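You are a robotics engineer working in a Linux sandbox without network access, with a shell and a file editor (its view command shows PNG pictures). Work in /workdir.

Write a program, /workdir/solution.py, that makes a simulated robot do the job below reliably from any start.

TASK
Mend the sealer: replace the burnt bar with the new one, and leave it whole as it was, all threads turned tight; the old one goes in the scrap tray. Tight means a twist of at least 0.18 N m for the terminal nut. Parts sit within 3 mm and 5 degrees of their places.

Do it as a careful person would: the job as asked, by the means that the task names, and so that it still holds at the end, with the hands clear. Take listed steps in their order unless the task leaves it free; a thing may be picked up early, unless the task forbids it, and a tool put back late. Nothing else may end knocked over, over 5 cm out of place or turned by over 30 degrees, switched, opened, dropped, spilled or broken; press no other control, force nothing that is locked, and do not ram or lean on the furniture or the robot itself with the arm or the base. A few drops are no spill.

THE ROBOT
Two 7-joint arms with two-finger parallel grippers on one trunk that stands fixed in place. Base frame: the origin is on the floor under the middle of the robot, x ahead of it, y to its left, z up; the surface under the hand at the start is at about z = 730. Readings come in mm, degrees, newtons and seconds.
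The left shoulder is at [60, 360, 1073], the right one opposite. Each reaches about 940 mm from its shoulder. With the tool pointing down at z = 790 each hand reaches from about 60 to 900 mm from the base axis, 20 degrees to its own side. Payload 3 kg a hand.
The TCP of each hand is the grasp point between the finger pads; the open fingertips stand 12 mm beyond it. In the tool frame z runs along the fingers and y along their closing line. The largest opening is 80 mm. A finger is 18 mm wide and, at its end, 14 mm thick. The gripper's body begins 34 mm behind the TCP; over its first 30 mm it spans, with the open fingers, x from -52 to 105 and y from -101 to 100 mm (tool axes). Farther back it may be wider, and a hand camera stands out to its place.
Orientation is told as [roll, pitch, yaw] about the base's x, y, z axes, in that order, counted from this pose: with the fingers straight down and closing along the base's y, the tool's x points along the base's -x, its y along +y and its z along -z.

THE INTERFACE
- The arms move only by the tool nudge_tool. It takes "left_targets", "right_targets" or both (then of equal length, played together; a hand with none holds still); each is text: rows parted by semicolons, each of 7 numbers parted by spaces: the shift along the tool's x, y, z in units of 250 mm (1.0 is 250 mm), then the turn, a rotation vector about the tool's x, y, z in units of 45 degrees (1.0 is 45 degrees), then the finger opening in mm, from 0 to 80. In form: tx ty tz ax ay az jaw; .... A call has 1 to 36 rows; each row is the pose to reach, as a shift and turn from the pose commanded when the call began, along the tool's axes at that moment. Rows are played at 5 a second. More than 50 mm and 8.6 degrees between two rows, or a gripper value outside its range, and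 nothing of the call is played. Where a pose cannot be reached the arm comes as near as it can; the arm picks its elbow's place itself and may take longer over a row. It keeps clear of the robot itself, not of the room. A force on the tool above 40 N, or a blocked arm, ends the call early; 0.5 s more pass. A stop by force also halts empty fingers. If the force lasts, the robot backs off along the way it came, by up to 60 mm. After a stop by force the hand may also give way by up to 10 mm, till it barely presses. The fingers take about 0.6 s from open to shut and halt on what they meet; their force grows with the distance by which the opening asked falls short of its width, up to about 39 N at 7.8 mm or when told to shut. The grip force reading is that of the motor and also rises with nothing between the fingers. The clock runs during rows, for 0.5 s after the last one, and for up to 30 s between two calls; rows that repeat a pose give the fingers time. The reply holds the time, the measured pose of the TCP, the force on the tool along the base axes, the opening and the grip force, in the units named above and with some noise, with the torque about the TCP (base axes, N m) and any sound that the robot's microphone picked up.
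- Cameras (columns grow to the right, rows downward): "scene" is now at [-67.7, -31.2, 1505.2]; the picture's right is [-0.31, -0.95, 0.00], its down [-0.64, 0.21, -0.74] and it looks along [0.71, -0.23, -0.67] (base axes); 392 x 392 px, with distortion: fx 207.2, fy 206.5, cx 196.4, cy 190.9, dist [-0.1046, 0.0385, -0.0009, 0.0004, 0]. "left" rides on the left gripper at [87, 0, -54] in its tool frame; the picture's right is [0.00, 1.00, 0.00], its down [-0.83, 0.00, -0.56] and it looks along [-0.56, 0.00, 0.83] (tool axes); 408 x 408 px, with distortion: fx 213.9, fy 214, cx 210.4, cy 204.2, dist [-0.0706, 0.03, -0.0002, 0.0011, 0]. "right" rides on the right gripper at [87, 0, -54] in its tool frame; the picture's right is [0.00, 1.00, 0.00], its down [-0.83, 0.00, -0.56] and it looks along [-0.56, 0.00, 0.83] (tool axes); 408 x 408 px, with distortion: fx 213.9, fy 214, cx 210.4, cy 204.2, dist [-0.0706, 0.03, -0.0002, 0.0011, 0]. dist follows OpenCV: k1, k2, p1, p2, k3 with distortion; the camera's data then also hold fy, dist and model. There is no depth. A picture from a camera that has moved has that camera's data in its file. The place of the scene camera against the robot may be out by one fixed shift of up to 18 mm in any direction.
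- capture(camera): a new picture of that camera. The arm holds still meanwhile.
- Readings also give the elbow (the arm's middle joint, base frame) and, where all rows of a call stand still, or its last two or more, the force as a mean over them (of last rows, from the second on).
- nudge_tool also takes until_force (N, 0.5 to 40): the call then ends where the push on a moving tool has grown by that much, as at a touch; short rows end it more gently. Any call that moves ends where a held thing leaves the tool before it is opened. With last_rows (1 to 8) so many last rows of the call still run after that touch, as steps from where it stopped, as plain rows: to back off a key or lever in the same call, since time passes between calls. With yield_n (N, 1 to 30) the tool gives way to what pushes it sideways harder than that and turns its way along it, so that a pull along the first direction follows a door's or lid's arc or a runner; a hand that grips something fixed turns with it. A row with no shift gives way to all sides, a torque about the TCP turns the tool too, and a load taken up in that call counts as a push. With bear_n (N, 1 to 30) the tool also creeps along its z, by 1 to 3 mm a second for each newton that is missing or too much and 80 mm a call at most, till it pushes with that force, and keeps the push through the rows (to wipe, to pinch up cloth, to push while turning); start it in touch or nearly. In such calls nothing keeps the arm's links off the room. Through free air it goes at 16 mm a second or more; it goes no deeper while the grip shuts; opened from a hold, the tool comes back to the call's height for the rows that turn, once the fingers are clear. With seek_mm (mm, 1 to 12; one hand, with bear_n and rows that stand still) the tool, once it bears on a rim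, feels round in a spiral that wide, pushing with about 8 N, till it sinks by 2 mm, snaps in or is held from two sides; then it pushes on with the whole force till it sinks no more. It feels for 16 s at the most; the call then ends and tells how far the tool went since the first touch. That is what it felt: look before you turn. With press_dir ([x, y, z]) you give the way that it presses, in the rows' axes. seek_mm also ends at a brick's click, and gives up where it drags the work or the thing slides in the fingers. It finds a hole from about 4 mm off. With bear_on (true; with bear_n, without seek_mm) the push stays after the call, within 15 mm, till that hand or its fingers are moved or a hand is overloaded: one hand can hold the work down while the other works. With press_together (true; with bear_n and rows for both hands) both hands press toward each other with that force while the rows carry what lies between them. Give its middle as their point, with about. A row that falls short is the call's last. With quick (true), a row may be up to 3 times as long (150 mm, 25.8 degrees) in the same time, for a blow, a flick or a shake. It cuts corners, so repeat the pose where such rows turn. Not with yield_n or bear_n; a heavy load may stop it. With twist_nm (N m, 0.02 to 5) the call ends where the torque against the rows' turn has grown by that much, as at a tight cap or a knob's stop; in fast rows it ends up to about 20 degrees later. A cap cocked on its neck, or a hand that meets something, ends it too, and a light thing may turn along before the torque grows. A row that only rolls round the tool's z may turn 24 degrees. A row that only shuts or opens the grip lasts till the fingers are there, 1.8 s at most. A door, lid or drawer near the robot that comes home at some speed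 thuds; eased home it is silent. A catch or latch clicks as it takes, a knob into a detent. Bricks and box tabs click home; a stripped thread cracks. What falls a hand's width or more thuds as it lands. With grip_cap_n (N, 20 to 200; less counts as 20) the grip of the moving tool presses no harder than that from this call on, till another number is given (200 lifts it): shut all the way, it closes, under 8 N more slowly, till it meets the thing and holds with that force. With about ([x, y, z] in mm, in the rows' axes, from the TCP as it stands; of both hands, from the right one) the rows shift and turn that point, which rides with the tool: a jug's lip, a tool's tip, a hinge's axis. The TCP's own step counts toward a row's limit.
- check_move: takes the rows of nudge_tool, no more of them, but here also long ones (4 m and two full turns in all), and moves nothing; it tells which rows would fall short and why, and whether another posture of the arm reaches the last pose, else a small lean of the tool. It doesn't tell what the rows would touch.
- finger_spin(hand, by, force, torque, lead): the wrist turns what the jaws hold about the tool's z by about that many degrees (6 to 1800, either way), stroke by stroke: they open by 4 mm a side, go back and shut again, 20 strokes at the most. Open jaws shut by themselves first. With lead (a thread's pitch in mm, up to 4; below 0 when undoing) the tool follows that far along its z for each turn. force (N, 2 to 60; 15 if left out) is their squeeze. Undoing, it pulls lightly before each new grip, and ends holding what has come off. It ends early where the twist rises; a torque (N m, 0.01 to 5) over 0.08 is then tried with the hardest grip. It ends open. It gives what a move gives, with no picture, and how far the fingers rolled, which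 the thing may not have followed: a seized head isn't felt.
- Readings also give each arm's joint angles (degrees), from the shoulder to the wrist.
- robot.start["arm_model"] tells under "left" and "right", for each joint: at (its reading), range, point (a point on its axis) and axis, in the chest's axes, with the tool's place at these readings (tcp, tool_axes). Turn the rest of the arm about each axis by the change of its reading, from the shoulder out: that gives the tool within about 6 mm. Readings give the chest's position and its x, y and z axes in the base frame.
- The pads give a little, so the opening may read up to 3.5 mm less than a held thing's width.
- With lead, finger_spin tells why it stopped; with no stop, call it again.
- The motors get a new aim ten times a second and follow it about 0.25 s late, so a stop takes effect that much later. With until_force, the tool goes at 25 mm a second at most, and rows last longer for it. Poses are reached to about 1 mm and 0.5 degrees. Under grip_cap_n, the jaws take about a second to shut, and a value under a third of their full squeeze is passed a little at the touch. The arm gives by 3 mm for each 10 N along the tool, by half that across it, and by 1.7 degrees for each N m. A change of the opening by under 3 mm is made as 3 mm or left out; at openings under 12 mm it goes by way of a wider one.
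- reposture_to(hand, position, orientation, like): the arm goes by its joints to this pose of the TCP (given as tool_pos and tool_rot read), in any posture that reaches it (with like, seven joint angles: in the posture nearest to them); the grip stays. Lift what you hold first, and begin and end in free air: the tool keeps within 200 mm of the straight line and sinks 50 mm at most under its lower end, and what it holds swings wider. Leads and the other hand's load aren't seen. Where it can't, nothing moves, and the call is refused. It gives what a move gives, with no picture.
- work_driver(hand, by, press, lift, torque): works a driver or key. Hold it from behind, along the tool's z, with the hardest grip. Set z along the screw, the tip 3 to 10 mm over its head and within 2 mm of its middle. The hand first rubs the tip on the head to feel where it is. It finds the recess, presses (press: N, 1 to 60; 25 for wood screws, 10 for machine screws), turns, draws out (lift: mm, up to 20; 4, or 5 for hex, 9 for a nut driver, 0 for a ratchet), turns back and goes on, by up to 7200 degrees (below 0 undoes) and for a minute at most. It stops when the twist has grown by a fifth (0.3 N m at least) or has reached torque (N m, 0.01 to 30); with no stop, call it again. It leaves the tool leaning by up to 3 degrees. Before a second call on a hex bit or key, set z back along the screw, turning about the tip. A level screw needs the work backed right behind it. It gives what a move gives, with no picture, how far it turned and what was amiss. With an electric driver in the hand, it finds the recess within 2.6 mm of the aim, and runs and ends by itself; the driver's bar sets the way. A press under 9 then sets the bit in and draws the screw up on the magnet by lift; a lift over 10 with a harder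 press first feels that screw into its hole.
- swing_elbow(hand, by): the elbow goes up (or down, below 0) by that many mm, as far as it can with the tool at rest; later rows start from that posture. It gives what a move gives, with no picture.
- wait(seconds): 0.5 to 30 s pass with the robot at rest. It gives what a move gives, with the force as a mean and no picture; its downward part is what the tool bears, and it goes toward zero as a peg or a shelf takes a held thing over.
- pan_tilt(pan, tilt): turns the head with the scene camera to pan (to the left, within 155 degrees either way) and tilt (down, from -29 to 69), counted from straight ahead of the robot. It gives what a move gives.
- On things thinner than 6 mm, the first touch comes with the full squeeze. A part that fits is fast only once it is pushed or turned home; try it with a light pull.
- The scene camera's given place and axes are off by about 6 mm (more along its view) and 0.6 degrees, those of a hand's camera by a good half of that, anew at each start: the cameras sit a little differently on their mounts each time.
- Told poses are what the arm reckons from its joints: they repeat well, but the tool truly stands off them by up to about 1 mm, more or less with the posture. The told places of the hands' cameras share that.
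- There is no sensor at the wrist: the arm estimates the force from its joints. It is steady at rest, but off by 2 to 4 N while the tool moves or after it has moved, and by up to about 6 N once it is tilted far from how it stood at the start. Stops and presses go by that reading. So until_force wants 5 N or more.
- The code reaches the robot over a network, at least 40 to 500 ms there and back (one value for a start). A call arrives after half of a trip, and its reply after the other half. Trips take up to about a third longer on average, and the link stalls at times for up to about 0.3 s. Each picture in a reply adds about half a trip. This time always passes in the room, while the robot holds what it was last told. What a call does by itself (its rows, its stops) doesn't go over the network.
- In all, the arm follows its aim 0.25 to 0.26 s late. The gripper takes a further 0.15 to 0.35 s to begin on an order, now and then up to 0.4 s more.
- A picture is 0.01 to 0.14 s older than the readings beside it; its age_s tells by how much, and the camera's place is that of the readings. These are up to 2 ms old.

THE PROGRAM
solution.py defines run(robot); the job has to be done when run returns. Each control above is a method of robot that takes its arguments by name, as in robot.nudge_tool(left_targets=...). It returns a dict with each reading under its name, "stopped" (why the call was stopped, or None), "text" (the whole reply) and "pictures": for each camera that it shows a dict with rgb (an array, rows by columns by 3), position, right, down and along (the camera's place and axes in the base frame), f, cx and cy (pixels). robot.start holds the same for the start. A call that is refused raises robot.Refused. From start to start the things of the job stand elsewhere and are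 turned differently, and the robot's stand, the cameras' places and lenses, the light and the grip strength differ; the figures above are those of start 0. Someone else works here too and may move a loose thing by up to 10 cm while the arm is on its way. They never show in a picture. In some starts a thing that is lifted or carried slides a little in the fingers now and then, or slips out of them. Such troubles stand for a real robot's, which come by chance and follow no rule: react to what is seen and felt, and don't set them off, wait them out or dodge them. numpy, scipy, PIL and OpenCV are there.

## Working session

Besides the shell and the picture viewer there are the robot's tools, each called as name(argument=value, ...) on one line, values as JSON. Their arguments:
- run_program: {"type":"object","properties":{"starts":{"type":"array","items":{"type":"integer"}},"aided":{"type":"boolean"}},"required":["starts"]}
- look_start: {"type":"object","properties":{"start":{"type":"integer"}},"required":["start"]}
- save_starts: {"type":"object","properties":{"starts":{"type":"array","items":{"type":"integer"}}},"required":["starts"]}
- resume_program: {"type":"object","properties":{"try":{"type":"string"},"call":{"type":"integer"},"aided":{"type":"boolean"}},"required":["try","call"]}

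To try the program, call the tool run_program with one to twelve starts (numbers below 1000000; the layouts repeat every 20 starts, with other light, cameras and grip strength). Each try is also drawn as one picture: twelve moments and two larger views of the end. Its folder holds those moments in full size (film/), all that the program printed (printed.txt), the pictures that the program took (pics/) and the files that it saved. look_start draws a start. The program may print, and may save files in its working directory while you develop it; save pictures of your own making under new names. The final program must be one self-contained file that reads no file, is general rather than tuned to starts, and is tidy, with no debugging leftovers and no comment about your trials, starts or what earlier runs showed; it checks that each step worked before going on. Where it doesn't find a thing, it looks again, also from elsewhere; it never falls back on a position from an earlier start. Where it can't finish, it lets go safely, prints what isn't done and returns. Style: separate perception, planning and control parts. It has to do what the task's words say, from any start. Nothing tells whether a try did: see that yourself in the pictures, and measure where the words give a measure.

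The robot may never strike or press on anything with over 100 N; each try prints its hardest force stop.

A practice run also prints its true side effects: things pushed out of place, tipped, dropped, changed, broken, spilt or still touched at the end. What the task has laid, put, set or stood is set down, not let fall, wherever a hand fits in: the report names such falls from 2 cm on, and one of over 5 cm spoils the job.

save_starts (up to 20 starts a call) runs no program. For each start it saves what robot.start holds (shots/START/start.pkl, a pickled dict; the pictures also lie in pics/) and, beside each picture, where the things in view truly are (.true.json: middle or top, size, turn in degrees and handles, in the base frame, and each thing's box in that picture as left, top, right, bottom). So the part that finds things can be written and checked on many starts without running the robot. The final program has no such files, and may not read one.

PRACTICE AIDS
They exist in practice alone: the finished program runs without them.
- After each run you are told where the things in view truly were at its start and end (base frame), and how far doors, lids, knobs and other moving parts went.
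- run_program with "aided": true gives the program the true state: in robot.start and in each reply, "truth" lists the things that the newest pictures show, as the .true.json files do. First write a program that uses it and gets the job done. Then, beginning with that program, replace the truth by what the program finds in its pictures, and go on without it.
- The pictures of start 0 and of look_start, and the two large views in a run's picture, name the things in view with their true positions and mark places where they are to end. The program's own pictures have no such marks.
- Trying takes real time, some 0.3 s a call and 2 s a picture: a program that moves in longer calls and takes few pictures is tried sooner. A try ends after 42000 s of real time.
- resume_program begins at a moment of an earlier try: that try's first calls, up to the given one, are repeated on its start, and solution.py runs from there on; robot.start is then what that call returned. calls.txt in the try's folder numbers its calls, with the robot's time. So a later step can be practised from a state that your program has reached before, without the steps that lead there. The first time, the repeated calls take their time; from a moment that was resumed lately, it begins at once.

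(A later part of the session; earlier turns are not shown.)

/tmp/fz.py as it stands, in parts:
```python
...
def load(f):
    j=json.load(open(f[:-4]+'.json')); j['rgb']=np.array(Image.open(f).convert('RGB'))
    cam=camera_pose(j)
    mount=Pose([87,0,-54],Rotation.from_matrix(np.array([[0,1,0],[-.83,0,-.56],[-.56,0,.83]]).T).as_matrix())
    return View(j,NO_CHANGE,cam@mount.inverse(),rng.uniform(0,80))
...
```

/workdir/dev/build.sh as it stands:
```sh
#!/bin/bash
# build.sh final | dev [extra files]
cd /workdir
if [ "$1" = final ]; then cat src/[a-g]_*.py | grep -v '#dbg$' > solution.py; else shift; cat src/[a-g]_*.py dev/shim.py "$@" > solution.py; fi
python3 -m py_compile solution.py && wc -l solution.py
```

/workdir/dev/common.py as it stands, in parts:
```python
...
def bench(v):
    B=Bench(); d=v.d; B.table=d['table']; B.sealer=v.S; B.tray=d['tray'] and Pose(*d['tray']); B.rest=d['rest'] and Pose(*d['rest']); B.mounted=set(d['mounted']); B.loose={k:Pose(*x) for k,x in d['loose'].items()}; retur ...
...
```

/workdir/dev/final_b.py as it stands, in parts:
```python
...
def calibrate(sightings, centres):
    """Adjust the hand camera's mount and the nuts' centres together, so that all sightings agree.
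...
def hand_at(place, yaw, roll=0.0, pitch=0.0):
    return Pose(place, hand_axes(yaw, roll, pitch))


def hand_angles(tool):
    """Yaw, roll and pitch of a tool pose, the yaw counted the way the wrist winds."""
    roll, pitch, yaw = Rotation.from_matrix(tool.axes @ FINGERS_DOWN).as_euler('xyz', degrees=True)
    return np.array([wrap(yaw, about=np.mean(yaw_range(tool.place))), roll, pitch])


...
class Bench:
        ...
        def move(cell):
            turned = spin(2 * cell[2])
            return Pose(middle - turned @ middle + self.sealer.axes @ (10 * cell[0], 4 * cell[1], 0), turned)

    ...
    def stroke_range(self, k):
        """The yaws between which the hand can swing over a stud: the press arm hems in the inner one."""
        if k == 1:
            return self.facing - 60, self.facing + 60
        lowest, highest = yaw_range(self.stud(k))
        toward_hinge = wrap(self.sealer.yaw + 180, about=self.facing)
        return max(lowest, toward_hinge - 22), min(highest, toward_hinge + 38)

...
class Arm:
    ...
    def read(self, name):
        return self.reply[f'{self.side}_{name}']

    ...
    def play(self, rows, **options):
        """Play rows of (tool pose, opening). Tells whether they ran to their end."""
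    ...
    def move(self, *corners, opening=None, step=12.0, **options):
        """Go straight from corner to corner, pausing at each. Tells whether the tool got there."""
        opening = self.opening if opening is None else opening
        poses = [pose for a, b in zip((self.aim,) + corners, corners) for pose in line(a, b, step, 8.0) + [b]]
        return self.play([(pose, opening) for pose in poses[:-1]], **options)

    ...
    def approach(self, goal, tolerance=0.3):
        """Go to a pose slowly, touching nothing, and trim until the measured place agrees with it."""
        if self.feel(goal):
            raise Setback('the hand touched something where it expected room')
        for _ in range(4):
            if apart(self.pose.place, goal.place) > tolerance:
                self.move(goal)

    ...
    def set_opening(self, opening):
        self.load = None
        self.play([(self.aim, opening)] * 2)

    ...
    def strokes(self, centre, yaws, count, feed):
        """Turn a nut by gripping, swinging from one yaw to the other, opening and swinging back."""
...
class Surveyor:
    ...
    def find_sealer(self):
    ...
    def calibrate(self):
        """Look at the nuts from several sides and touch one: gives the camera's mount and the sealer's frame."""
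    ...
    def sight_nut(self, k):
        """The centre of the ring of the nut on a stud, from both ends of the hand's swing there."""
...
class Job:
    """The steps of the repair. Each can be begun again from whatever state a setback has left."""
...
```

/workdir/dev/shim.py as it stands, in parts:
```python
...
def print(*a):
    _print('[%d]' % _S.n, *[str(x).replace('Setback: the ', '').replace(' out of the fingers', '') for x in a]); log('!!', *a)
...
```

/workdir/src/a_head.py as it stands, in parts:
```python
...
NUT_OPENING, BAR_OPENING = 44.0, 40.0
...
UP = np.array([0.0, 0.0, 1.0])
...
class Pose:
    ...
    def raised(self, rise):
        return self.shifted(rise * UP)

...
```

run_program(starts=[2005,2008,2011,2013,2015,2019,2001,2003,2009,2012,2014,2017])

```text
start 2005: the program ran to its end; ended at 961 s after 436 calls; force stops 0; side effects: none; picture: runs/044_start2005/film.png
truly, at the start (base frame, mm): new bar middle [477.0, -87.0, 747.0], turned -88.0 degrees; terminal nut middle [688.0, -45.0, 811.0], turned -90.0 degrees; terminal nut middle [688.0, -245.0, 811.0], turned -90.0 degrees; burnt bar middle [688.0, -145.0, 799.0], turned -90.0 degrees; sealer scrap top [561.0, -301.0, 734.0], turned -87.0 degrees; sealer press arm middle [688.0, -348.0, 987.0], turned to 100.0 degrees (shut 0.0, open 100.0); scrap tray middle [561.0, -301.0, 741.0], turned -87.0 degrees; bar rest middle [477.0, -87.0, 736.0], turned -88.0 degrees; bag sealer middle [685.0, -181.0, 788.0], turned -90.0 degrees; thumb nut middle [568.0, 220.0, 737.0], turned -90.0 degrees; filling funnel middle [708.0, 190.0, 782.0], turned -90.0 degrees
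truly, at the end (base frame, mm): new bar middle [688.0, -145.0, 799.0], turned -90.0 degrees; terminal nut middle [688.0, -45.0, 811.0], turned 25.0 degrees; terminal nut middle [688.0, -245.0, 811.0], turned 24.0 degrees; burnt bar middle [556.0, -300.0, 739.0], turned -88.0 degrees; sealer scrap top [557.0, -301.0, 734.0], turned -87.0 degrees; sealer press arm middle [687.0, -347.0, 987.0], turned to 100.0 degrees (shut 0.0, open 100.0); bag sealer middle [685.0, -181.0, 788.0], turned -90.0 degrees; bar rest middle [477.0, -87.0, 736.0], turned -88.0 degrees; scrap tray middle [557.0, -301.0, 741.0], turned -87.0 degrees; sealer leaflet middle [871.0, -281.0, 863.0], turned -87.0 degrees; ring arm middle [553.0, 348.0, 738.0], turned 0.0 degrees; spacer sleeve middle [633.0, 475.0, 797.0], turned -90.0 degrees; thumb nut middle [568.0, 220.0, 737.0], turned -90.0 degrees; bag spout middle [578.0, 545.0, 763.0], turned -90.0 degrees; filling funnel middle [708.0, 190.0, 782.0], turned -90.0 degrees; filling stand base middle [688.0, 350.0, 819.0], turned -90.0 degrees
truly, parts that move: sealer press arm turns from 0 (shut) to 100 (open) degrees: 100 at the start, 100 to 100 on the way, 100 at the end
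The sealer is mended.

start 2008: the program ran to its end; ended at 1094 s after 482 calls; force stops 0; side effects: none; picture: runs/044_start2008/film.png
truly, at the start (base frame, mm): new bar middle [477.0, -137.0, 747.0], turned -86.0 degrees; terminal nut middle [688.0, -45.0, 811.0], turned -90.0 degrees; terminal nut middle [688.0, -245.0, 811.0], turned -90.0 degrees; burnt bar middle [688.0, -145.0, 799.0], turned -90.0 degrees; sealer scrap top [566.0, -352.0, 734.0], turned -93.0 degrees; sealer press arm middle [688.0, -348.0, 987.0], turned to 100.0 degrees (shut 0.0, open 100.0); scrap tray middle [566.0, -352.0, 741.0], turned -93.0 degrees; filling funnel middle [708.0, 190.0, 782.0], turned -90.0 degrees; funnel rest middle [708.0, 190.0, 745.0], turned -90.0 degrees; bag sealer middle [685.0, -181.0, 788.0], turned -90.0 degrees; thumb nut middle [568.0, 220.0, 737.0], turned -90.0 degrees; bar rest middle [477.0, -137.0, 736.0], turned -86.0 degrees; filling stand base middle [688.0, 350.0, 819.0], turned -90.0 degrees; ring arm middle [553.0, 347.0, 738.0], turned 0.0 degrees; sealer leaflet middle [904.0, -263.0, 863.0], turned -95.0 degrees
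truly, at the end (base frame, mm): new bar middle [686.0, -145.0, 799.0], turned -90.0 degrees; terminal nut middle [687.0, -45.0, 811.0], turned 10.0 degrees; terminal nut middle [687.0, -245.0, 811.0], turned 33.0 degrees; burnt bar middle [563.0, -348.0, 739.0], turned -93.0 degrees; sealer scrap top [561.0, -352.0, 734.0], turned -93.0 degrees; sealer press arm middle [687.0, -348.0, 987.0], turned to 100.0 degrees (shut 0.0, open 100.0); bag sealer middle [684.0, -181.0, 788.0], turned -90.0 degrees; bar rest middle [477.0, -137.0, 736.0], turned -86.0 degrees; scrap tray middle [561.0, -352.0, 741.0], turned -93.0 degrees; sealer leaflet middle [904.0, -263.0, 863.0], turned -95.0 degrees; ring arm middle [553.0, 347.0, 738.0], turned 0.0 degrees; spacer sleeve middle [633.0, 475.0, 797.0], turned -90.0 degrees; thumb nut middle [568.0, 220.0, 737.0], turned -90.0 degrees; bag spout middle [578.0, 545.0, 763.0], turned -90.0 degrees; filling funnel middle [708.0, 190.0, 782.0], turned -90.0 degrees; filling stand base middle [688.0, 350.0, 819.0], turned -90.0 degrees
truly, parts that move: sealer press arm turns from 0 (shut) to 100 (open) degrees: 100 at the start, 100 to 100 on the way, 100 at the end
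Setback: the inner nut is not where it was.
The sealer is mended.

start 2011: the program ran to its end; ended at 953 s after 419 calls; force stops 0; side effects: none; picture: runs/044_start2011/film.png
truly, at the start (base frame, mm): new bar middle [529.0, -27.0, 747.0], turned -72.0 degrees; terminal nut middle [688.0, -45.0, 811.0], turned -90.0 degrees; terminal nut middle [688.0, -245.0, 811.0], turned -90.0 degrees; burnt bar middle [688.0, -145.0, 799.0], turned -90.0 degrees; sealer scrap top [556.0, -322.0, 734.0], turned -96.0 degrees; sealer press arm middle [688.0, -348.0, 987.0], turned to 100.0 degrees (shut 0.0, open 100.0); filling funnel middle [708.0, 190.0, 782.0], turned -90.0 degrees; thumb nut middle [568.0, 220.0, 737.0], turned -90.0 degrees; scrap tray middle [556.0, -322.0, 741.0], turned -96.0 degrees; funnel rest middle [708.0, 190.0, 745.0], turned -90.0 degrees; bar rest middle [529.0, -27.0, 736.0], turned -72.0 degrees; ring arm middle [553.0, 348.0, 738.0], turned 0.0 degrees; filling stand base middle [688.0, 350.0, 819.0], turned -90.0 degrees; bag sealer middle [685.0, -181.0, 788.0], turned -90.0 degrees; spacer sleeve middle [633.0, 475.0, 797.0], turned -90.0 degrees; sealer leaflet middle [854.0, -258.0, 863.0], turned -89.0 degrees
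truly, at the end (base frame, mm): new bar middle [687.0, -144.0, 799.0], turned -90.0 degrees; terminal nut middle [686.0, -45.0, 811.0], turned 2.0 degrees; terminal nut middle [687.0, -245.0, 811.0], turned -2.0 degrees; burnt bar middle [557.0, -322.0, 739.0], turned -96.0 degrees; sealer scrap top [553.0, -322.0, 734.0], turned -96.0 degrees; sealer press arm middle [687.0, -348.0, 987.0], turned to 100.0 degrees (shut 0.0, open 100.0); bag sealer middle [684.0, -181.0, 788.0], turned -90.0 degrees; bar rest middle [529.0, -27.0, 736.0], turned -72.0 degrees; sealer leaflet middle [854.0, -258.0, 863.0], turned -89.0 degrees; scrap tray middle [553.0, -322.0, 741.0], turned -96.0 degrees; ring arm middle [553.0, 348.0, 738.0], turned 0.0 degrees; spacer sleeve middle [633.0, 475.0, 797.0], turned -90.0 degrees; thumb nut middle [568.0, 220.0, 737.0], turned -90.0 degrees; bag spout middle [578.0, 545.0, 763.0], turned -90.0 degrees; filling funnel middle [708.0, 190.0, 782.0], turned -90.0 degrees; filling stand base middle [688.0, 350.0, 819.0], turned -90.0 degrees
truly, parts that move: sealer press arm turns from 0 (shut) to 100 (open) degrees: 100 at the start, 100 to 100 on the way, 100 at the end
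The sealer is mended.

start 2013: the program ran to its end; ended at 1029 s after 450 calls; force stops 0; side effects: none; picture: runs/044_start2013/film.png
truly, at the start (base frame, mm): new bar middle [467.0, -150.0, 747.0], turned -99.0 degrees; terminal nut middle [688.0, -45.0, 811.0], turned -90.0 degrees; terminal nut middle [688.0, -245.0, 811.0], turned -90.0 degrees; burnt bar middle [688.0, -145.0, 799.0], turned -90.0 degrees; sealer scrap top [564.0, -293.0, 734.0], turned -93.0 degrees; sealer press arm middle [688.0, -348.0, 987.0], turned to 100.0 degrees (shut 0.0, open 100.0); filling funnel middle [708.0, 190.0, 782.0], turned -90.0 degrees; funnel rest middle [708.0, 190.0, 745.0], turned -90.0 degrees; scrap tray middle [564.0, -293.0, 741.0], turned -93.0 degrees; bag sealer middle [685.0, -181.0, 788.0], turned -90.0 degrees; sealer leaflet middle [866.0, -168.0, 863.0], turned -91.0 degrees; thumb nut middle [568.0, 220.0, 737.0], turned -90.0 degrees; bar rest middle [467.0, -150.0, 736.0], turned -99.0 degrees; filling stand base middle [688.0, 350.0, 819.0], turned -90.0 degrees; ring arm middle [553.0, 347.0, 738.0], turned 0.0 degrees
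truly, at the end (base frame, mm): new bar middle [688.0, -145.0, 799.0], turned -90.0 degrees; terminal nut middle [687.0, -46.0, 811.0], turned 17.0 degrees; terminal nut middle [688.0, -246.0, 811.0], turned 26.0 degrees; burnt bar middle [560.0, -292.0, 739.0], turned -93.0 degrees; sealer scrap top [561.0, -293.0, 734.0], turned -93.0 degrees; sealer press arm middle [688.0, -348.0, 987.0], turned to 100.0 degrees (shut 0.0, open 100.0); bag sealer middle [684.0, -182.0, 788.0], turned -90.0 degrees; sealer leaflet middle [866.0, -168.0, 863.0], turned -91.0 degrees; bar rest middle [467.0, -150.0, 736.0], turned -99.0 degrees; scrap tray middle [561.0, -293.0, 741.0], turned -93.0 degrees; ring arm middle [553.0, 347.0, 738.0], turned 0.0 degrees; spacer sleeve middle [633.0, 475.0, 797.0], turned -90.0 degrees; thumb nut middle [568.0, 220.0, 737.0], turned -90.0 degrees; bag spout middle [578.0, 545.0, 763.0], turned -90.0 degrees; filling funnel middle [708.0, 190.0, 782.0], turned -90.0 degrees; filling stand base middle [688.0, 350.0, 819.0], turned -90.0 degrees
truly, parts that move: sealer press arm turns from 0 (shut) to 100 (open) degrees: 100 at the start, 100 to 100 on the way, 100 at the end
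The sealer is mended.

start 2015: the program ran to its end; ended at 953 s after 463 calls; force stops 0; side effects: none; picture: runs/044_start2015/film.png
truly, at the start (base frame, mm): new bar middle [520.0, -55.0, 747.0], turned -78.0 degrees; terminal nut middle [688.0, -45.0, 811.0], turned -90.0 degrees; terminal nut middle [688.0, -245.0, 811.0], turned -90.0 degrees; burnt bar middle [688.0, -145.0, 799.0], turned -90.0 degrees; sealer scrap top [558.0, -359.0, 734.0], turned -82.0 degrees; sealer press arm middle [688.0, -348.0, 987.0], turned to 100.0 degrees (shut 0.0, open 100.0); scrap tray middle [558.0, -359.0, 741.0], turned -82.0 degrees; bar rest middle [520.0, -55.0, 736.0], turned -78.0 degrees; thumb nut middle [568.0, 220.0, 737.0], turned -90.0 degrees; filling funnel middle [708.0, 190.0, 782.0], turned -90.0 degrees; bag sealer middle [685.0, -181.0, 788.0], turned -90.0 degrees
truly, at the end (base frame, mm): new bar middle [687.0, -145.0, 799.0], turned -90.0 degrees; terminal nut middle [687.0, -45.0, 811.0], turned 7.0 degrees; terminal nut middle [687.0, -245.0, 811.0], turned 17.0 degrees; burnt bar middle [558.0, -358.0, 739.0], turned -82.0 degrees; sealer scrap top [556.0, -359.0, 734.0], turned -82.0 degrees; sealer press arm middle [687.0, -348.0, 987.0], turned to 100.0 degrees (shut 0.0, open 100.0); bag sealer middle [684.0, -181.0, 788.0], turned -90.0 degrees; bar rest middle [520.0, -55.0, 736.0], turned -78.0 degrees; sealer leaflet middle [883.0, -231.0, 863.0], turned -80.0 degrees; scrap tray middle [556.0, -359.0, 741.0], turned -82.0 degrees; ring arm middle [553.0, 348.0, 738.0], turned 0.0 degrees; spacer sleeve middle [633.0, 475.0, 797.0], turned -90.0 degrees; thumb nut middle [568.0, 220.0, 737.0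], turned -90.0 degrees; bag spout middle [578.0, 545.0, 763.0], turned -90.0 degrees; filling funnel middle [708.0, 190.0, 782.0], turned -90.0 degrees; filling stand base middle [688.0, 350.0, 819.0], turned -90.0 degrees
truly, parts that move: sealer press arm turns from 0 (shut) to 100 (open) degrees: 100 at the start, 100 to 100 on the way, 100 at the end
The sealer is mended.

start 2019: the program ran to its end; ended at 1172 s after 470 calls; force stops 0; side effects: none; picture: runs/044_start2019/film.png
truly, at the start (base frame, mm): new bar middle [468.0, -121.0, 747.0], turned -102.0 degrees; terminal nut middle [688.0, -45.0, 811.0], turned -90.0 degrees; terminal nut middle [688.0, -245.0, 811.0], turned -90.0 degrees; burnt bar middle [688.0, -145.0, 799.0], turned -90.0 degrees; sealer scrap top [575.0, -285.0, 734.0], turned -87.0 degrees; sealer press arm middle [688.0, -348.0, 987.0], turned to 100.0 degrees (shut 0.0, open 100.0); scrap tray middle [575.0, -285.0, 741.0], turned -87.0 degrees; bar rest middle [468.0, -121.0, 736.0], turned -102.0 degrees; bag sealer middle [685.0, -181.0, 788.0], turned -90.0 degrees; thumb nut middle [568.0, 220.0, 737.0], turned -90.0 degrees
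truly, at the end (base frame, mm): new bar middle [688.0, -145.0, 799.0], turned -90.0 degrees; terminal nut middle [688.0, -45.0, 811.0], turned 98.0 degrees; terminal nut middle [687.0, -245.0, 811.0], turned 12.0 degrees; burnt bar middle [570.0, -273.0, 739.0], turned -88.0 degrees; sealer scrap top [570.0, -285.0, 734.0], turned -88.0 degrees; sealer press arm middle [687.0, -348.0, 987.0], turned to 100.0 degrees (shut 0.0, open 100.0); bag sealer middle [685.0, -181.0, 788.0], turned -90.0 degrees; scrap tray middle [570.0, -285.0, 741.0], turned -88.0 degrees; bar rest middle [468.0, -121.0, 736.0], turned -102.0 degrees; sealer leaflet middle [880.0, -210.0, 863.0], turned -98.0 degrees; ring arm middle [553.0, 348.0, 738.0], turned 0.0 degrees; spacer sleeve middle [633.0, 475.0, 797.0], turned -90.0 degrees; thumb nut middle [568.0, 220.0, 737.0], turned -90.0 degrees; bag spout middle [578.0, 545.0, 763.0], turned -90.0 degrees; filling funnel middle [708.0, 190.0, 782.0], turned -90.0 degrees; filling stand base middle [688.0, 350.0, 819.0], turned -90.0 degrees
truly, parts that move: sealer press arm turns from 0 (shut) to 100 (open) degrees: 100 at the start, 100 to 100 on the way, 100 at the end
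Setback: the outer nut slipped out of the fingers.
The sealer is mended.

start 2001: the program ran to its end; ended at 986 s after 406 calls; force stops 0; side effects: none; picture: runs/044_start2001/film.png
truly, at the start (base frame, mm): new bar middle [595.0, -58.0, 747.0], turned -92.0 degrees; terminal nut middle [688.0, -45.0, 811.0], turned -90.0 degrees; terminal nut middle [688.0, -245.0, 811.0], turned -90.0 degrees; burnt bar middle [688.0, -145.0, 799.0], turned -90.0 degrees; sealer scrap top [497.0, -307.0, 734.0], turned -95.0 degrees; sealer press arm middle [688.0, -348.0, 987.0], turned to 100.0 degrees (shut 0.0, open 100.0); scrap tray middle [497.0, -307.0, 741.0], turned -95.0 degrees; bar rest middle [595.0, -58.0, 736.0], turned -92.0 degrees; thumb nut middle [568.0, 220.0, 737.0], turned -90.0 degrees; filling funnel middle [708.0, 190.0, 782.0], turned -90.0 degrees; bag sealer middle [685.0, -181.0, 788.0], turned -90.0 degrees; funnel rest middle [708.0, 190.0, 745.0], turned -90.0 degrees; ring arm middle [553.0, 348.0, 738.0], turned 0.0 degrees
truly, at the end (base frame, mm): new bar middle [687.0, -146.0, 799.0], turned -90.0 degrees; terminal nut middle [686.0, -45.0, 811.0], turned 7.0 degrees; terminal nut middle [687.0, -245.0, 811.0], turned 17.0 degrees; burnt bar middle [496.0, -307.0, 739.0], turned -95.0 degrees; sealer scrap top [497.0, -307.0, 734.0], turned -95.0 degrees; sealer press arm middle [688.0, -348.0, 987.0], turned to 100.0 degrees (shut 0.0, open 100.0); bag sealer middle [684.0, -181.0, 788.0], turned -90.0 degrees; bar rest middle [595.0, -58.0, 736.0], turned -92.0 degrees; sealer leaflet middle [895.0, -120.0, 863.0], turned -97.0 degrees; scrap tray middle [497.0, -307.0, 741.0], turned -95.0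 degrees; ring arm middle [553.0, 348.0, 738.0], turned 0.0 degrees; spacer sleeve middle [633.0, 475.0, 797.0], turned -90.0 degrees; thumb nut middle [568.0, 220.0, 737.0], turned -90.0 degrees; bag spout middle [578.0, 545.0, 763.0], turned -90.0 degrees; filling funnel middle [708.0, 190.0, 782.0], turned -90.0 degrees; filling stand base middle [688.0, 350.0, 819.0], turned -90.0 degrees
truly, parts that move: sealer press arm turns from 0 (shut) to 100 (open) degrees: 100 at the start, 100 to 100 on the way, 100 at the end
The sealer is mended.

start 2003: the program ran to its end; ended at 1040 s after 457 calls; force stops 0; side effects: none; picture: runs/044_start2003/film.png
truly, at the start (base frame, mm): new bar middle [507.0, -140.0, 747.0], turned -94.0 degrees; terminal nut middle [638.0, -145.0, 811.0], turned -90.0 degrees; terminal nut middle [638.0, -345.0, 811.0], turned -90.0 degrees; burnt bar middle [638.0, -245.0, 799.0], turned -90.0 degrees; sealer scrap top [492.0, -412.0, 734.0], turned -73.0 degrees; sealer press arm middle [638.0, -448.0, 987.0], turned to 100.0 degrees (shut 0.0, open 100.0); filling funnel middle [658.0, 90.0, 782.0], turned -90.0 degrees; scrap tray middle [492.0, -412.0, 741.0], turned -73.0 degrees; thumb nut middle [518.0, 120.0, 737.0], turned -90.0 degrees; funnel rest middle [658.0, 90.0, 745.0], turned -90.0 degrees; bar rest middle [507.0, -140.0, 736.0], turned -94.0 degrees; bag sealer middle [635.0, -281.0, 788.0], turned -90.0 degrees; ring arm middle [503.0, 248.0, 738.0], turned 0.0 degrees; filling stand base middle [638.0, 250.0, 819.0], turned -90.0 degrees; spacer sleeve middle [583.0, 375.0, 797.0], turned -90.0 degrees
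truly, at the end (base frame, mm): new bar middle [637.0, -246.0, 799.0], turned -90.0 degrees; terminal nut middle [637.0, -145.0, 811.0], turned 2.0 degrees; terminal nut middle [637.0, -345.0, 811.0], turned 75.0 degrees; burnt bar middle [496.0, -410.0, 739.0], turned -73.0 degrees; sealer scrap top [492.0, -412.0, 734.0], turned -73.0 degrees; sealer press arm middle [637.0, -448.0, 987.0], turned to 100.0 degrees (shut 0.0, open 100.0); bag sealer middle [634.0, -281.0, 788.0], turned -90.0 degrees; bar rest middle [508.0, -140.0, 736.0], turned -94.0 degrees; spacer sleeve middle [583.0, 375.0, 797.0], turned -90.0 degrees; scrap tray middle [492.0, -412.0, 741.0], turned -73.0 degrees; bag spout middle [528.0, 445.0, 763.0], turned -90.0 degrees; sealer leaflet middle [859.0, -239.0, 863.0], turned -84.0 degrees; ring arm middle [503.0, 248.0, 738.0], turned 0.0 degrees; filling stand base middle [638.0, 250.0, 819.0], turned -90.0 degrees; thumb nut middle [518.0, 120.0, 737.0], turned -90.0 degrees; filling funnel middle [658.0, 90.0, 782.0], turned -90.0 degrees
truly, parts that move: sealer press arm turns from 0 (shut) to 100 (open) degrees: 100 at the start, 100 to 100 on the way, 100 at the end
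Setback: the inner nut is not where it was.
The sealer is mended.

start 2009: the program ran to its end; ended at 1011 s after 431 calls; force stops 0; side effects: none; picture: runs/044_start2009/film.png
truly, at the start (base frame, mm): new bar middle [459.0, -40.0, 747.0], turned -102.0 degrees; terminal nut middle [638.0, -45.0, 811.0], turned -90.0 degrees; terminal nut middle [638.0, -245.0, 811.0], turned -90.0 degrees; burnt bar middle [638.0, -145.0, 799.0], turned -90.0 degrees; sealer scrap top [475.0, -350.0, 734.0], turned -71.0 degrees; sealer press arm middle [638.0, -348.0, 987.0], turned to 100.0 degrees (shut 0.0, open 100.0); bar rest middle [459.0, -40.0, 736.0], turned -102.0 degrees; filling funnel middle [658.0, 190.0, 782.0], turned -90.0 degrees; thumb nut middle [518.0, 220.0, 737.0], turned -90.0 degrees; scrap tray middle [475.0, -350.0, 741.0], turned -71.0 degrees; funnel rest middle [658.0, 190.0, 745.0], turned -90.0 degrees; bag sealer middle [635.0, -181.0, 788.0], turned -90.0 degrees; ring arm middle [503.0, 347.0, 738.0], turned 0.0 degrees; filling stand base middle [638.0, 350.0, 819.0], turned -90.0 degrees; sealer leaflet middle [825.0, -136.0, 863.0], turned -82.0 degrees
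truly, at the end (base frame, mm): new bar middle [638.0, -145.0, 799.0], turned -90.0 degrees; terminal nut middle [637.0, -45.0, 811.0], turned 2.0 degrees; terminal nut middle [637.0, -245.0, 811.0], turned 19.0 degrees; burnt bar middle [476.0, -348.0, 739.0], turned -71.0 degrees; sealer scrap top [475.0, -350.0, 734.0], turned -71.0 degrees; sealer press arm middle [637.0, -348.0, 987.0], turned to 100.0 degrees (shut 0.0, open 100.0); bag sealer middle [634.0, -181.0, 788.0], turned -90.0 degrees; bar rest middle [459.0, -40.0, 736.0], turned -102.0 degrees; sealer leaflet middle [825.0, -136.0, 863.0], turned -82.0 degrees; ring arm middle [503.0, 347.0, 738.0], turned 0.0 degrees; spacer sleeve middle [583.0, 475.0, 797.0], turned -90.0 degrees; scrap tray middle [475.0, -350.0, 741.0], turned -71.0 degrees; thumb nut middle [518.0, 220.0, 737.0], turned -90.0 degrees; bag spout middle [528.0, 545.0, 763.0], turned -90.0 degrees; filling funnel middle [658.0, 190.0, 782.0], turned -90.0 degrees; filling stand base middle [638.0, 350.0, 819.0], turned -90.0 degrees
truly, parts that move: sealer press arm turns from 0 (shut) to 100 (open) degrees: 100 at the start, 100 to 100 on the way, 100 at the end
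The sealer is mended.

start 2012: the program ran to its end; ended at 962 s after 458 calls; force stops 0; side effects: none; picture: runs/044_start2012/film.png
truly, at the start (base frame, mm): new bar middle [458.0, -85.0, 747.0], turned -80.0 degrees; terminal nut middle [638.0, -95.0, 811.0], turned -90.0 degrees; terminal nut middle [638.0, -295.0, 811.0], turned -90.0 degrees; burnt bar middle [638.0, -195.0, 799.0], turned -90.0 degrees; sealer scrap top [486.0, -381.0, 734.0], turned -86.0 degrees; sealer press arm middle [638.0, -398.0, 987.0], turned to 100.0 degrees (shut 0.0, open 100.0); scrap tray middle [486.0, -381.0, 741.0], turned -86.0 degrees; filling funnel middle [658.0, 140.0, 782.0], turned -90.0 degrees; thumb nut middle [518.0, 170.0, 737.0], turned -90.0 degrees; bar rest middle [458.0, -85.0, 736.0], turned -80.0 degrees; funnel rest middle [658.0, 140.0, 745.0], turned -90.0 degrees; ring arm middle [503.0, 297.0, 738.0], turned 0.0 degrees; bag sealer middle [635.0, -231.0, 788.0], turned -90.0 degrees; filling stand base middle [638.0, 300.0, 819.0], turned -90.0 degrees; sealer leaflet middle [800.0, -153.0, 863.0], turned -92.0 degrees; spacer sleeve middle [583.0, 425.0, 797.0], turned -90.0 degrees
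truly, at the end (base frame, mm): new bar middle [637.0, -195.0, 799.0], turned -90.0 degrees; terminal nut middle [637.0, -95.0, 811.0], turned 11.0 degrees; terminal nut middle [637.0, -295.0, 811.0], turned 23.0 degrees; burnt bar middle [482.0, -380.0, 739.0], turned -86.0 degrees; sealer scrap top [486.0, -382.0, 734.0], turned -86.0 degrees; sealer press arm middle [636.0, -398.0, 987.0], turned to 100.0 degrees (shut 0.0, open 100.0); bag sealer middle [634.0, -231.0, 788.0], turned -90.0 degrees; sealer leaflet middle [800.0, -153.0, 863.0], turned -92.0 degrees; bar rest middle [458.0, -85.0, 736.0], turned -80.0 degrees; spacer sleeve middle [583.0, 425.0, 797.0], turned -90.0 degrees; scrap tray middle [486.0, -382.0, 741.0], turned -86.0 degrees; ring arm middle [503.0, 297.0, 738.0], turned 0.0 degrees; bag spout middle [528.0, 495.0, 763.0], turned -90.0 degrees; thumb nut middle [518.0, 170.0, 737.0], turned -90.0 degrees; filling stand base middle [638.0, 300.0, 819.0], turned -90.0 degrees; filling funnel middle [658.0, 140.0, 782.0], turned -90.0 degrees
truly, parts that move: sealer press arm turns from 0 (shut) to 100 (open) degrees: 100 at the start, 100 to 100 on the way, 100 at the end
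The sealer is mended.

start 2014: the program ran to its end; ended at 1154 s after 512 calls; force stops 0; side effects: none; picture: runs/044_start2014/film.png
truly, at the start (base frame, mm): new bar middle [511.0, -2.0, 747.0], turned -94.0 degrees; terminal nut middle [638.0, -45.0, 811.0], turned -90.0 degrees; terminal nut middle [638.0, -245.0, 811.0], turned -90.0 degrees; burnt bar middle [638.0, -145.0, 799.0], turned -90.0 degrees; sealer scrap top [494.0, -301.0, 734.0], turned -87.0 degrees; sealer press arm middle [638.0, -348.0, 987.0], turned to 100.0 degrees (shut 0.0, open 100.0); filling funnel middle [658.0, 190.0, 782.0], turned -90.0 degrees; bar rest middle [511.0, -2.0, 736.0], turned -94.0 degrees; scrap tray middle [494.0, -301.0, 741.0], turned -87.0 degrees; funnel rest middle [658.0, 190.0, 745.0], turned -90.0 degrees; bag sealer middle [635.0, -181.0, 788.0], turned -90.0 degrees; thumb nut middle [518.0, 220.0, 737.0], turned -90.0 degrees; sealer leaflet middle [803.0, -193.0, 863.0], turned -90.0 degrees
truly, at the end (base frame, mm): new bar middle [637.0, -146.0, 799.0], turned -91.0 degrees; terminal nut middle [638.0, -45.0, 811.0], turned 12.0 degrees; terminal nut middle [636.0, -245.0, 811.0], turned 18.0 degrees; burnt bar middle [497.0, -301.0, 739.0], turned -88.0 degrees; sealer scrap top [494.0, -301.0, 734.0], turned -87.0 degrees; sealer press arm middle [636.0, -348.0, 987.0], turned to 100.0 degrees (shut 0.0, open 100.0); bag sealer middle [634.0, -181.0, 788.0], turned -90.0 degrees; sealer leaflet middle [803.0, -193.0, 863.0], turned -90.0 degrees; bar rest middle [511.0, -2.0, 736.0], turned -94.0 degrees; scrap tray middle [494.0, -301.0, 741.0], turned -87.0 degrees; ring arm middle [503.0, 348.0,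 738.0], turned 0.0 degrees; spacer sleeve middle [583.0, 475.0, 797.0], turned -90.0 degrees; thumb nut middle [518.0, 220.0, 737.0], turned -90.0 degrees; bag spout middle [528.0, 545.0, 763.0], turned -90.0 degrees; filling funnel middle [658.0, 190.0, 782.0], turned -90.0 degrees; filling stand base middle [638.0, 350.0, 819.0], turned -90.0 degrees
truly, parts that move: sealer press arm turns from 0 (shut) to 100 (open) degrees: 100 at the start, 100 to 100 on the way, 100 at the end
Setback: the burnt bar slipped out of the fingers.
The sealer is mended.

start 2017: the program ran to its end; ended at 834 s after 368 calls; force stops 0; side effects: none; picture: runs/044_start2017/film.png
truly, at the start (base frame, mm): new bar middle [541.0, -56.0, 747.0], turned -89.0 degrees; terminal nut middle [688.0, -95.0, 811.0], turned -90.0 degrees; terminal nut middle [688.0, -295.0, 811.0], turned -90.0 degrees; burnt bar middle [688.0, -195.0, 799.0], turned -90.0 degrees; sealer scrap top [517.0, -352.0, 734.0], turned -80.0 degrees; sealer press arm middle [688.0, -398.0, 987.0], turned to 100.0 degrees (shut 0.0, open 100.0); filling funnel middle [708.0, 140.0, 782.0], turned -90.0 degrees; scrap tray middle [517.0, -352.0, 741.0], turned -80.0 degrees; bar rest middle [541.0, -56.0, 736.0], turned -89.0 degrees; funnel rest middle [708.0, 140.0, 745.0], turned -90.0 degrees; thumb nut middle [568.0, 170.0, 737.0], turned -90.0 degrees; bag sealer middle [685.0, -231.0, 788.0], turned -90.0 degrees
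truly, at the end (base frame, mm): new bar middle [687.0, -194.0, 799.0], turned -90.0 degrees; terminal nut middle [686.0, -95.0, 811.0], turned 6.0 degrees; terminal nut middle [687.0, -295.0, 811.0], turned 54.0 degrees; burnt bar middle [518.0, -348.0, 739.0], turned -80.0 degrees; sealer scrap top [517.0, -353.0, 734.0], turned -80.0 degrees; sealer press arm middle [687.0, -398.0, 987.0], turned to 100.0 degrees (shut 0.0, open 100.0); bag sealer middle [684.0, -231.0, 788.0], turned -90.0 degrees; bar rest middle [541.0, -56.0, 736.0], turned -89.0 degrees; sealer leaflet middle [875.0, -282.0, 863.0], turned -100.0 degrees; scrap tray middle [517.0, -353.0, 741.0], turned -80.0 degrees; spacer sleeve middle [633.0, 425.0, 797.0], turned -90.0 degrees; ring arm middle [553.0, 298.0, 738.0], turned 0.0 degrees; bag spout middle [578.0, 495.0, 763.0], turned -90.0 degrees; thumb nut middle [568.0, 170.0, 737.0], turned -90.0 degrees; filling funnel middle [708.0, 140.0, 782.0], turned -90.0 degrees; filling stand base middle [688.0, 300.0, 819.0], turned -90.0 degrees
truly, parts that move: sealer press arm turns from 0 (shut) to 100 (open) degrees: 100 at the start, 100 to 100 on the way, 100 at the end
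The sealer is mended.
```

```bash
cd /workdir && cat dev/shim.py | head -60; tail -4 runs/044_start2019/calls.txt runs/044_start2003/calls.txt
```

```text
# ---- development only
import pickle as _pickle, traceback as _tb, sys as _sys
np.set_printoptions(precision=2, suppress=True, linewidth=220)
_print = print
def _fmt(x):
    if isinstance(x, (float, np.floating)): return '%.2f' % x
    if isinstance(x, (tuple, list)): return '(' + ' '.join(_fmt(y) for y in x) + ')'
    return str(x)
def log(*a): _print('   #', *[_fmt(x) for x in a], file=_S.log, flush=True)
def print(*a):
    _print('[%d]' % _S.n, *[str(x).replace('Setback: the ', '').replace(' out of the fingers', '') for x in a]); log('!!', *a)
class _Spy:
    def __init__(s, robot):
        s._r = robot; s.start = robot.start; s.Refused = robot.Refused; s.n = 0; s.log = open('trace.txt', 'w'); s.job = None; s.last = robot.start; s.hook = None
    def __getattr__(s, name):
        f = getattr(s._r, name)
        def call(**kw):
            fr = _sys._getframe(1); names = []
            while fr is not None and len(names) < 9:
                if fr.f_code.co_name not in ('play', 'move', 'call', 'run', '_run', 'mend', 'attempt', '<listcomp>', '<genexpr>', '<module>') and fr.f_code.co_filename == call.__code__.co_filename: names.append(fr.f_code.co_name)
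                fr = fr.f_back
            if s.hook and name == 'nudge_tool': kw = s.hook(kw, names) or kw
            if s.n > 1300: raise RuntimeError('too long')
            r = f(**kw)
            if name == 'check_move': return r
            s.n += 1; full = r
            if name == 'capture': r = dict(s.last, **{k: r.get(k) for k in ('pictures', 'truth', 'stopped')}, text='')
            s.last = r
            opt = {k: v for k, v in kw.items() if 'targets' not in k}
            st = (r.get('stopped') or '').split('; the comm')[0][-70:]
            known = ('time_s', 'left_', 'right_', 'chest', 'head pan', 'right joints', 'left joints', 'stopped')
            x = [l[:200] for l in r['text'].split('\n') if l and not l.startswith(known)]
            _print(s.n, '%.1f' % r['time_s'], name[:5], '<'.join(names[:4]), opt or '', r['right_tool_pos'], r['right_tool_rot'], 'F', r['right_force'], 'T', r['right_ft_torque'][2], 'w', r['right_width'], 'j', r['right_joint angles'][4:6], 'e%.0f' % _side(r), st, x or '', file=s.log, flush=True)
            if name == 'capture':
                j = s.job; P = lambda p: p and (p.place, p.axes); ro, pi, ya = r['right_tool_rot']
                _pickle.dump(dict(pic=r['pictures'][kw['camera']], p=np.array(r['right_tool_pos']), R=hand_axes(ya, ro, pi),
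                                  w=r['right_width'], truth=r.get('truth'), corr=j and P(j.hand.correction), table=j and j.bench.table,
                                  sealer=j and P(j.bench.sealer), who=names, tray=j and P(j.bench.tray), rest=j and P(j.bench.rest), mounted=j and set(j.bench.mounted),
                                  loose=j and {k: P(v) for k, v in j.bench.loose.items()}, load=j and j.arm.load, in_hand=j and P(j.arm.in_hand)), open('c%03d.pkl' % s.n, 'wb'))
            return full
        return call
_run = run
_init = Job.__init__
def _spy_init(self, robot):
    _init(self, robot); robot.job = self
Job.__init__ = _spy_init
def run(robot):
    global _S
    _S = _Spy(robot)
    try:
        globals().get('_experiment', _run)(_S)
    except Exception:
        print(_tb.format_exc()[-330:]); log(_tb.format_exc())
def _side(r):
    d = unit(np.array(r['right_tool_pos'][:2]) - SHOULDER); e = np.array(r['right_elbow'][:2]) - SHOULDER
    return d[0] * e[1] - d[1] * e[0]tail: option used in invalid context -- 4
```

```bash
cd /workdir && for s in 2019 2003; do tail -n 3 runs/044_start$s/calls.txt; done; cat > /tmp/x7.py <<'E'

def _experiment(robot):
    job = Job(robot); arm, bench, sv = job.arm, job.bench, job.surveyor
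    def yaws():
        t = robot.capture(camera='scene').get('truth') or []
        t2 = robot.capture(camera='right').get('truth') or []
        return sorted({(round(e['middle'][1]), e.get('turn', e.get('turned'))) for e in list(t) + list(t2) if e.get('name') == 'terminal nut'}) or str(t2)[:300]
    print('at resume', yaws())
    sv.find_sealer(); sv.calibrate()
    for k in (0, 1):
        rng = bench.stroke_range(k)[::-1]
        top = sv.sight_nut(k); centre = top - UP
        print('nut', k, yaws())
        arm.approach(hand_at(top - 0.5 * UP, hand_angles(arm.aim)[0]))
        for level in (0.12, 0.2, 0.28, 0.36):
            arm.strokes(centre, (rng[0], rng[0]), 1, 0.0)
            arm.play([(arm.aim, 0.0)] * 2); base = arm.twist; tw = []
            for yaw in np.arange(rng[0] - 0.5, rng[0] - 16, -0.5):
                arm.play([(hand_at(centre, yaw), 0.0)] * 2); tw.append(arm.twist)
                if np.mean(tw[-2:]) - base > level: break
            arm.set_opening(NUT_OPENING); arm.play([(arm.aim, NUT_OPENING)] * 2)
            print('  level', level, 'hand turned', 0.5 * len(tw), 'twist held %.2f' % (np.mean(tw[-2:]) - arm.twist), yaws())
        arm.move(arm.aim.raised(18))
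E
dev/build.sh dev /tmp/x7.py; python3 - <<'E'
import json,glob
f=sorted(glob.glob('/workdir/shots/*/pics/*right*.true.json'))[0]
t=json.load(open(f)); print(type(t), str(t)[:500])
E
```

```text
468 1169.2 s capture
469 1171.7 s nudge_tool
470 1172.1 s capture
455 1037.6 s capture
456 1039.9 s nudge_tool
457 1040.2 s capture
1949 solution.py
<class 'dict'> {'time_s': 0.0, 'things': [{'name': 'new bar', 'centre': [533.0, -28.0, 747.0], 'size': [230.0, 24.0, 10.0], 'yaw': -91.0, 'tilt': 0, 'foot_top_z': [742.0, 752.0], 'box': [343, 126, 423, 144]}, {'name': 'terminal nut', 'centre': [688.0, -45.0, 811.0], 'size': [28.0, 27.0, 15.0], 'yaw': -90.0, 'tilt': 0, 'foot_top_z': [804.0, 819.0], 'box': [380, 229, 401, 244]}, {'name': 'terminal nut', 'centre': [688.0, -245.0, 811.0], 'size': [28.0, 27.0, 15.0], 'yaw': -90.0, 'tilt': 0, 'foot_top_z': [804.0, 8
```

```bash
cd /workdir && python3 - <<'E'
s=open('/tmp/x7.py').read()
s=s.replace("""sorted({(round(e['middle'][1]), e.get('turn', e.get('turned'))) for e in list(t) + list(t2) if e.get('name') == 'terminal nut'})""",
"""sorted({(round(e['centre'][1]), e['yaw']) for x in (t, t2) for e in (x['things'] if isinstance(x, dict) else x) if e.get('name') == 'terminal nut'})""")
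open('/tmp/x7.py','w').write(s)
E
dev/build.sh dev /tmp/x7.py
```

```text
1949 solution.py
```

resume_program(try="runs/044_start2003", call=456, aided=true)

```text
start 2003: the program ran to its end; ended at 1375 s after 257 calls; force stops 0; side effects: none; picture: runs/045_start2003/film.png
truly, at the start (base frame, mm): new bar middle [507.0, -140.0, 747.0], turned -94.0 degrees; terminal nut middle [638.0, -145.0, 811.0], turned -90.0 degrees; terminal nut middle [638.0, -345.0, 811.0], turned -90.0 degrees; burnt bar middle [638.0, -245.0, 799.0], turned -90.0 degrees; sealer scrap top [492.0, -412.0, 734.0], turned -73.0 degrees; sealer press arm middle [638.0, -448.0, 987.0], turned to 100.0 degrees (shut 0.0, open 100.0); filling funnel middle [658.0, 90.0, 782.0], turned -90.0 degrees; scrap tray middle [492.0, -412.0, 741.0], turned -73.0 degrees; thumb nut middle [518.0, 120.0, 737.0], turned -90.0 degrees; funnel rest middle [658.0, 90.0, 745.0], turned -90.0 degrees; bar rest middle [507.0, -140.0, 736.0], turned -94.0 degrees; bag sealer middle [635.0, -281.0, 788.0], turned -90.0 degrees; ring arm middle [503.0, 248.0, 738.0], turned 0.0 degrees; filling stand base middle [638.0, 250.0, 819.0], turned -90.0 degrees; spacer sleeve middle [583.0, 375.0, 797.0], turned -90.0 degrees
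truly, at the end (base frame, mm): new bar middle [637.0, -246.0, 799.0], turned -90.0 degrees; terminal nut middle [637.0, -145.0, 811.0], turned -4.0 degrees; burnt bar middle [496.0, -410.0, 739.0], turned -73.0 degrees; sealer scrap top [492.0, -412.0, 734.0], turned -73.0 degrees; bag sealer middle [634.0, -281.0, 788.0], turned -90.0 degrees; bar rest middle [508.0, -140.0, 736.0], turned -94.0 degrees; sealer leaflet middle [859.0, -239.0, 863.0], turned -84.0 degrees; filling funnel middle [658.0, 90.0, 782.0], turned -90.0 degrees; funnel rest middle [658.0, 90.0, 745.0], turned -90.0 degrees; thumb nut middle [518.0, 120.0, 737.0], turned -90.0 degrees; scrap tray middle [492.0, -412.0, 741.0], turned -73.0 degrees; spacer sleeve middle [583.0, 375.0, 797.0], turned -90.0 degrees; sealer press arm middle [636.0, -448.0, 987.0], turned to 100.0 degrees (shut 0.0, open 100.0); bag spout middle [528.0, 445.0, 763.0], turned -90.0 degrees; ring arm middle [503.0, 248.0, 738.0], turned 0.0 degrees; filling stand base middle [638.0, 250.0, 819.0], turned -90.0 degrees
truly, parts that move: sealer press arm turns from 0 (shut) to 100 (open) degrees: 100 at the start, 100 to 100 on the way, 100 at the end
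[2] at resume [(-345, 75.0), (-145, 2.0)]
[32] nut 0 [(-345, 75.0), (-145, 2.0)]
[44]   level 0.12 hand turned 0.5 twist held 0.12 [(-345, 75.0), (-145, 2.0)]
[53]   level 0.2 hand turned 1.5 twist held 0.17 [(-345, 75.0), (-145, 2.0)]
[90]   level 0.28 hand turned 15.5 twist held 0.05 [(-345, 75.0), (-145, 2.0)]
[127]   level 0.36 hand turned 15.5 twist held 0.17 [(-345, 74.0), (-145, 2.0)]
[135] nut 1 [(-145, 2.0)]
[173]   level 0.12 hand turned 15.5 twist held -0.04 [(-145, 0.0)]
[182]   level 0.2 hand turned 1.5 twist held 0.34 [(-145, 0.0)]
[219]   level 0.28 hand turned 15.5 twist held 0.07 [(-145, -2.0)]
[256]   level 0.36 hand turned 15.5 twist held 0.10 [(-145, -4.0)]
```

resume_program(try="runs/044_start2019", call=469, aided=true)

```text
start 2019: the program ran to its end; ended at 1441 s after 180 calls; force stops 0; side effects: none; picture: runs/046_start2019/film.png
truly, at the start (base frame, mm): new bar middle [468.0, -121.0, 747.0], turned -102.0 degrees; terminal nut middle [688.0, -45.0, 811.0], turned -90.0 degrees; terminal nut middle [688.0, -245.0, 811.0], turned -90.0 degrees; burnt bar middle [688.0, -145.0, 799.0], turned -90.0 degrees; sealer scrap top [575.0, -285.0, 734.0], turned -87.0 degrees; sealer press arm middle [688.0, -348.0, 987.0], turned to 100.0 degrees (shut 0.0, open 100.0); scrap tray middle [575.0, -285.0, 741.0], turned -87.0 degrees; bar rest middle [468.0, -121.0, 736.0], turned -102.0 degrees; bag sealer middle [685.0, -181.0, 788.0], turned -90.0 degrees; thumb nut middle [568.0, 220.0, 737.0], turned -90.0 degrees
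truly, at the end (base frame, mm): new bar middle [689.0, -145.0, 799.0], turned -90.0 degrees; terminal nut middle [689.0, -45.0, 811.0], turned 91.0 degrees; terminal nut middle [688.0, -245.0, 811.0], turned 14.0 degrees; burnt bar middle [570.0, -273.0, 739.0], turned -88.0 degrees; sealer scrap top [570.0, -285.0, 734.0], turned -88.0 degrees; bag sealer middle [685.0, -181.0, 788.0], turned -90.0 degrees; filling funnel middle [708.0, 190.0, 782.0], turned -90.0 degrees; sealer leaflet middle [880.0, -210.0, 863.0], turned -98.0 degrees; bar rest middle [468.0, -121.0, 736.0], turned -102.0 degrees; funnel rest middle [708.0, 190.0, 745.0], turned -90.0 degrees; scrap tray middle [570.0, -285.0, 741.0], turned -88.0 degrees; thumb nut middle [568.0, 220.0, 737.0], turned -90.0 degrees; sealer press arm middle [687.0, -348.0, 987.0], turned to 100.0 degrees (shut 0.0, open 100.0); ring arm middle [553.0, 348.0, 738.0], turned 0.0 degrees; spacer sleeve middle [633.0, 475.0, 797.0], turned -90.0 degrees; filling stand base middle [688.0, 350.0, 819.0], turned -90.0 degrees
truly, parts that move: sealer press arm turns from 0 (shut) to 100 (open) degrees: 100 at the start, 100 to 100 on the way, 100 at the end
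[2] at resume [(-245, 12.0), (-45, 98.0)]
[33] nut 0 [(-245, 12.0), (-45, 98.0)]
[53]   level 0.12 hand turned 6.0 twist held 0.06 [(-245, 13.0), (-45, 98.0)]
[66]   level 0.2 hand turned 3.5 twist held 0.21 [(-245, 16.0), (-45, 98.0)]
[78]   level 0.28 hand turned 3.0 twist held 0.19 [(-245, 17.0), (-45, 98.0)]
[100]   level 0.36 hand turned 8.0 twist held 0.42 [(-245, 14.0), (-45, 98.0)]
[108] nut 1 [(-245, 14.0), (-45, 98.0)]
[125]   level 0.12 hand turned 4.0 twist held 0.39 [(-245, 14.0), (-45, 94.0)]
[142]   level 0.2 hand turned 5.5 twist held 0.39 [(-245, 14.0), (-45, 92.0)]
[159]   level 0.28 hand turned 5.5 twist held 0.29 [(-245, 14.0), (-45, 92.0)]
[179]   level 0.36 hand turned 7.0 twist held 0.41 [(-245, 14.0), (-45, 91.0)]
```

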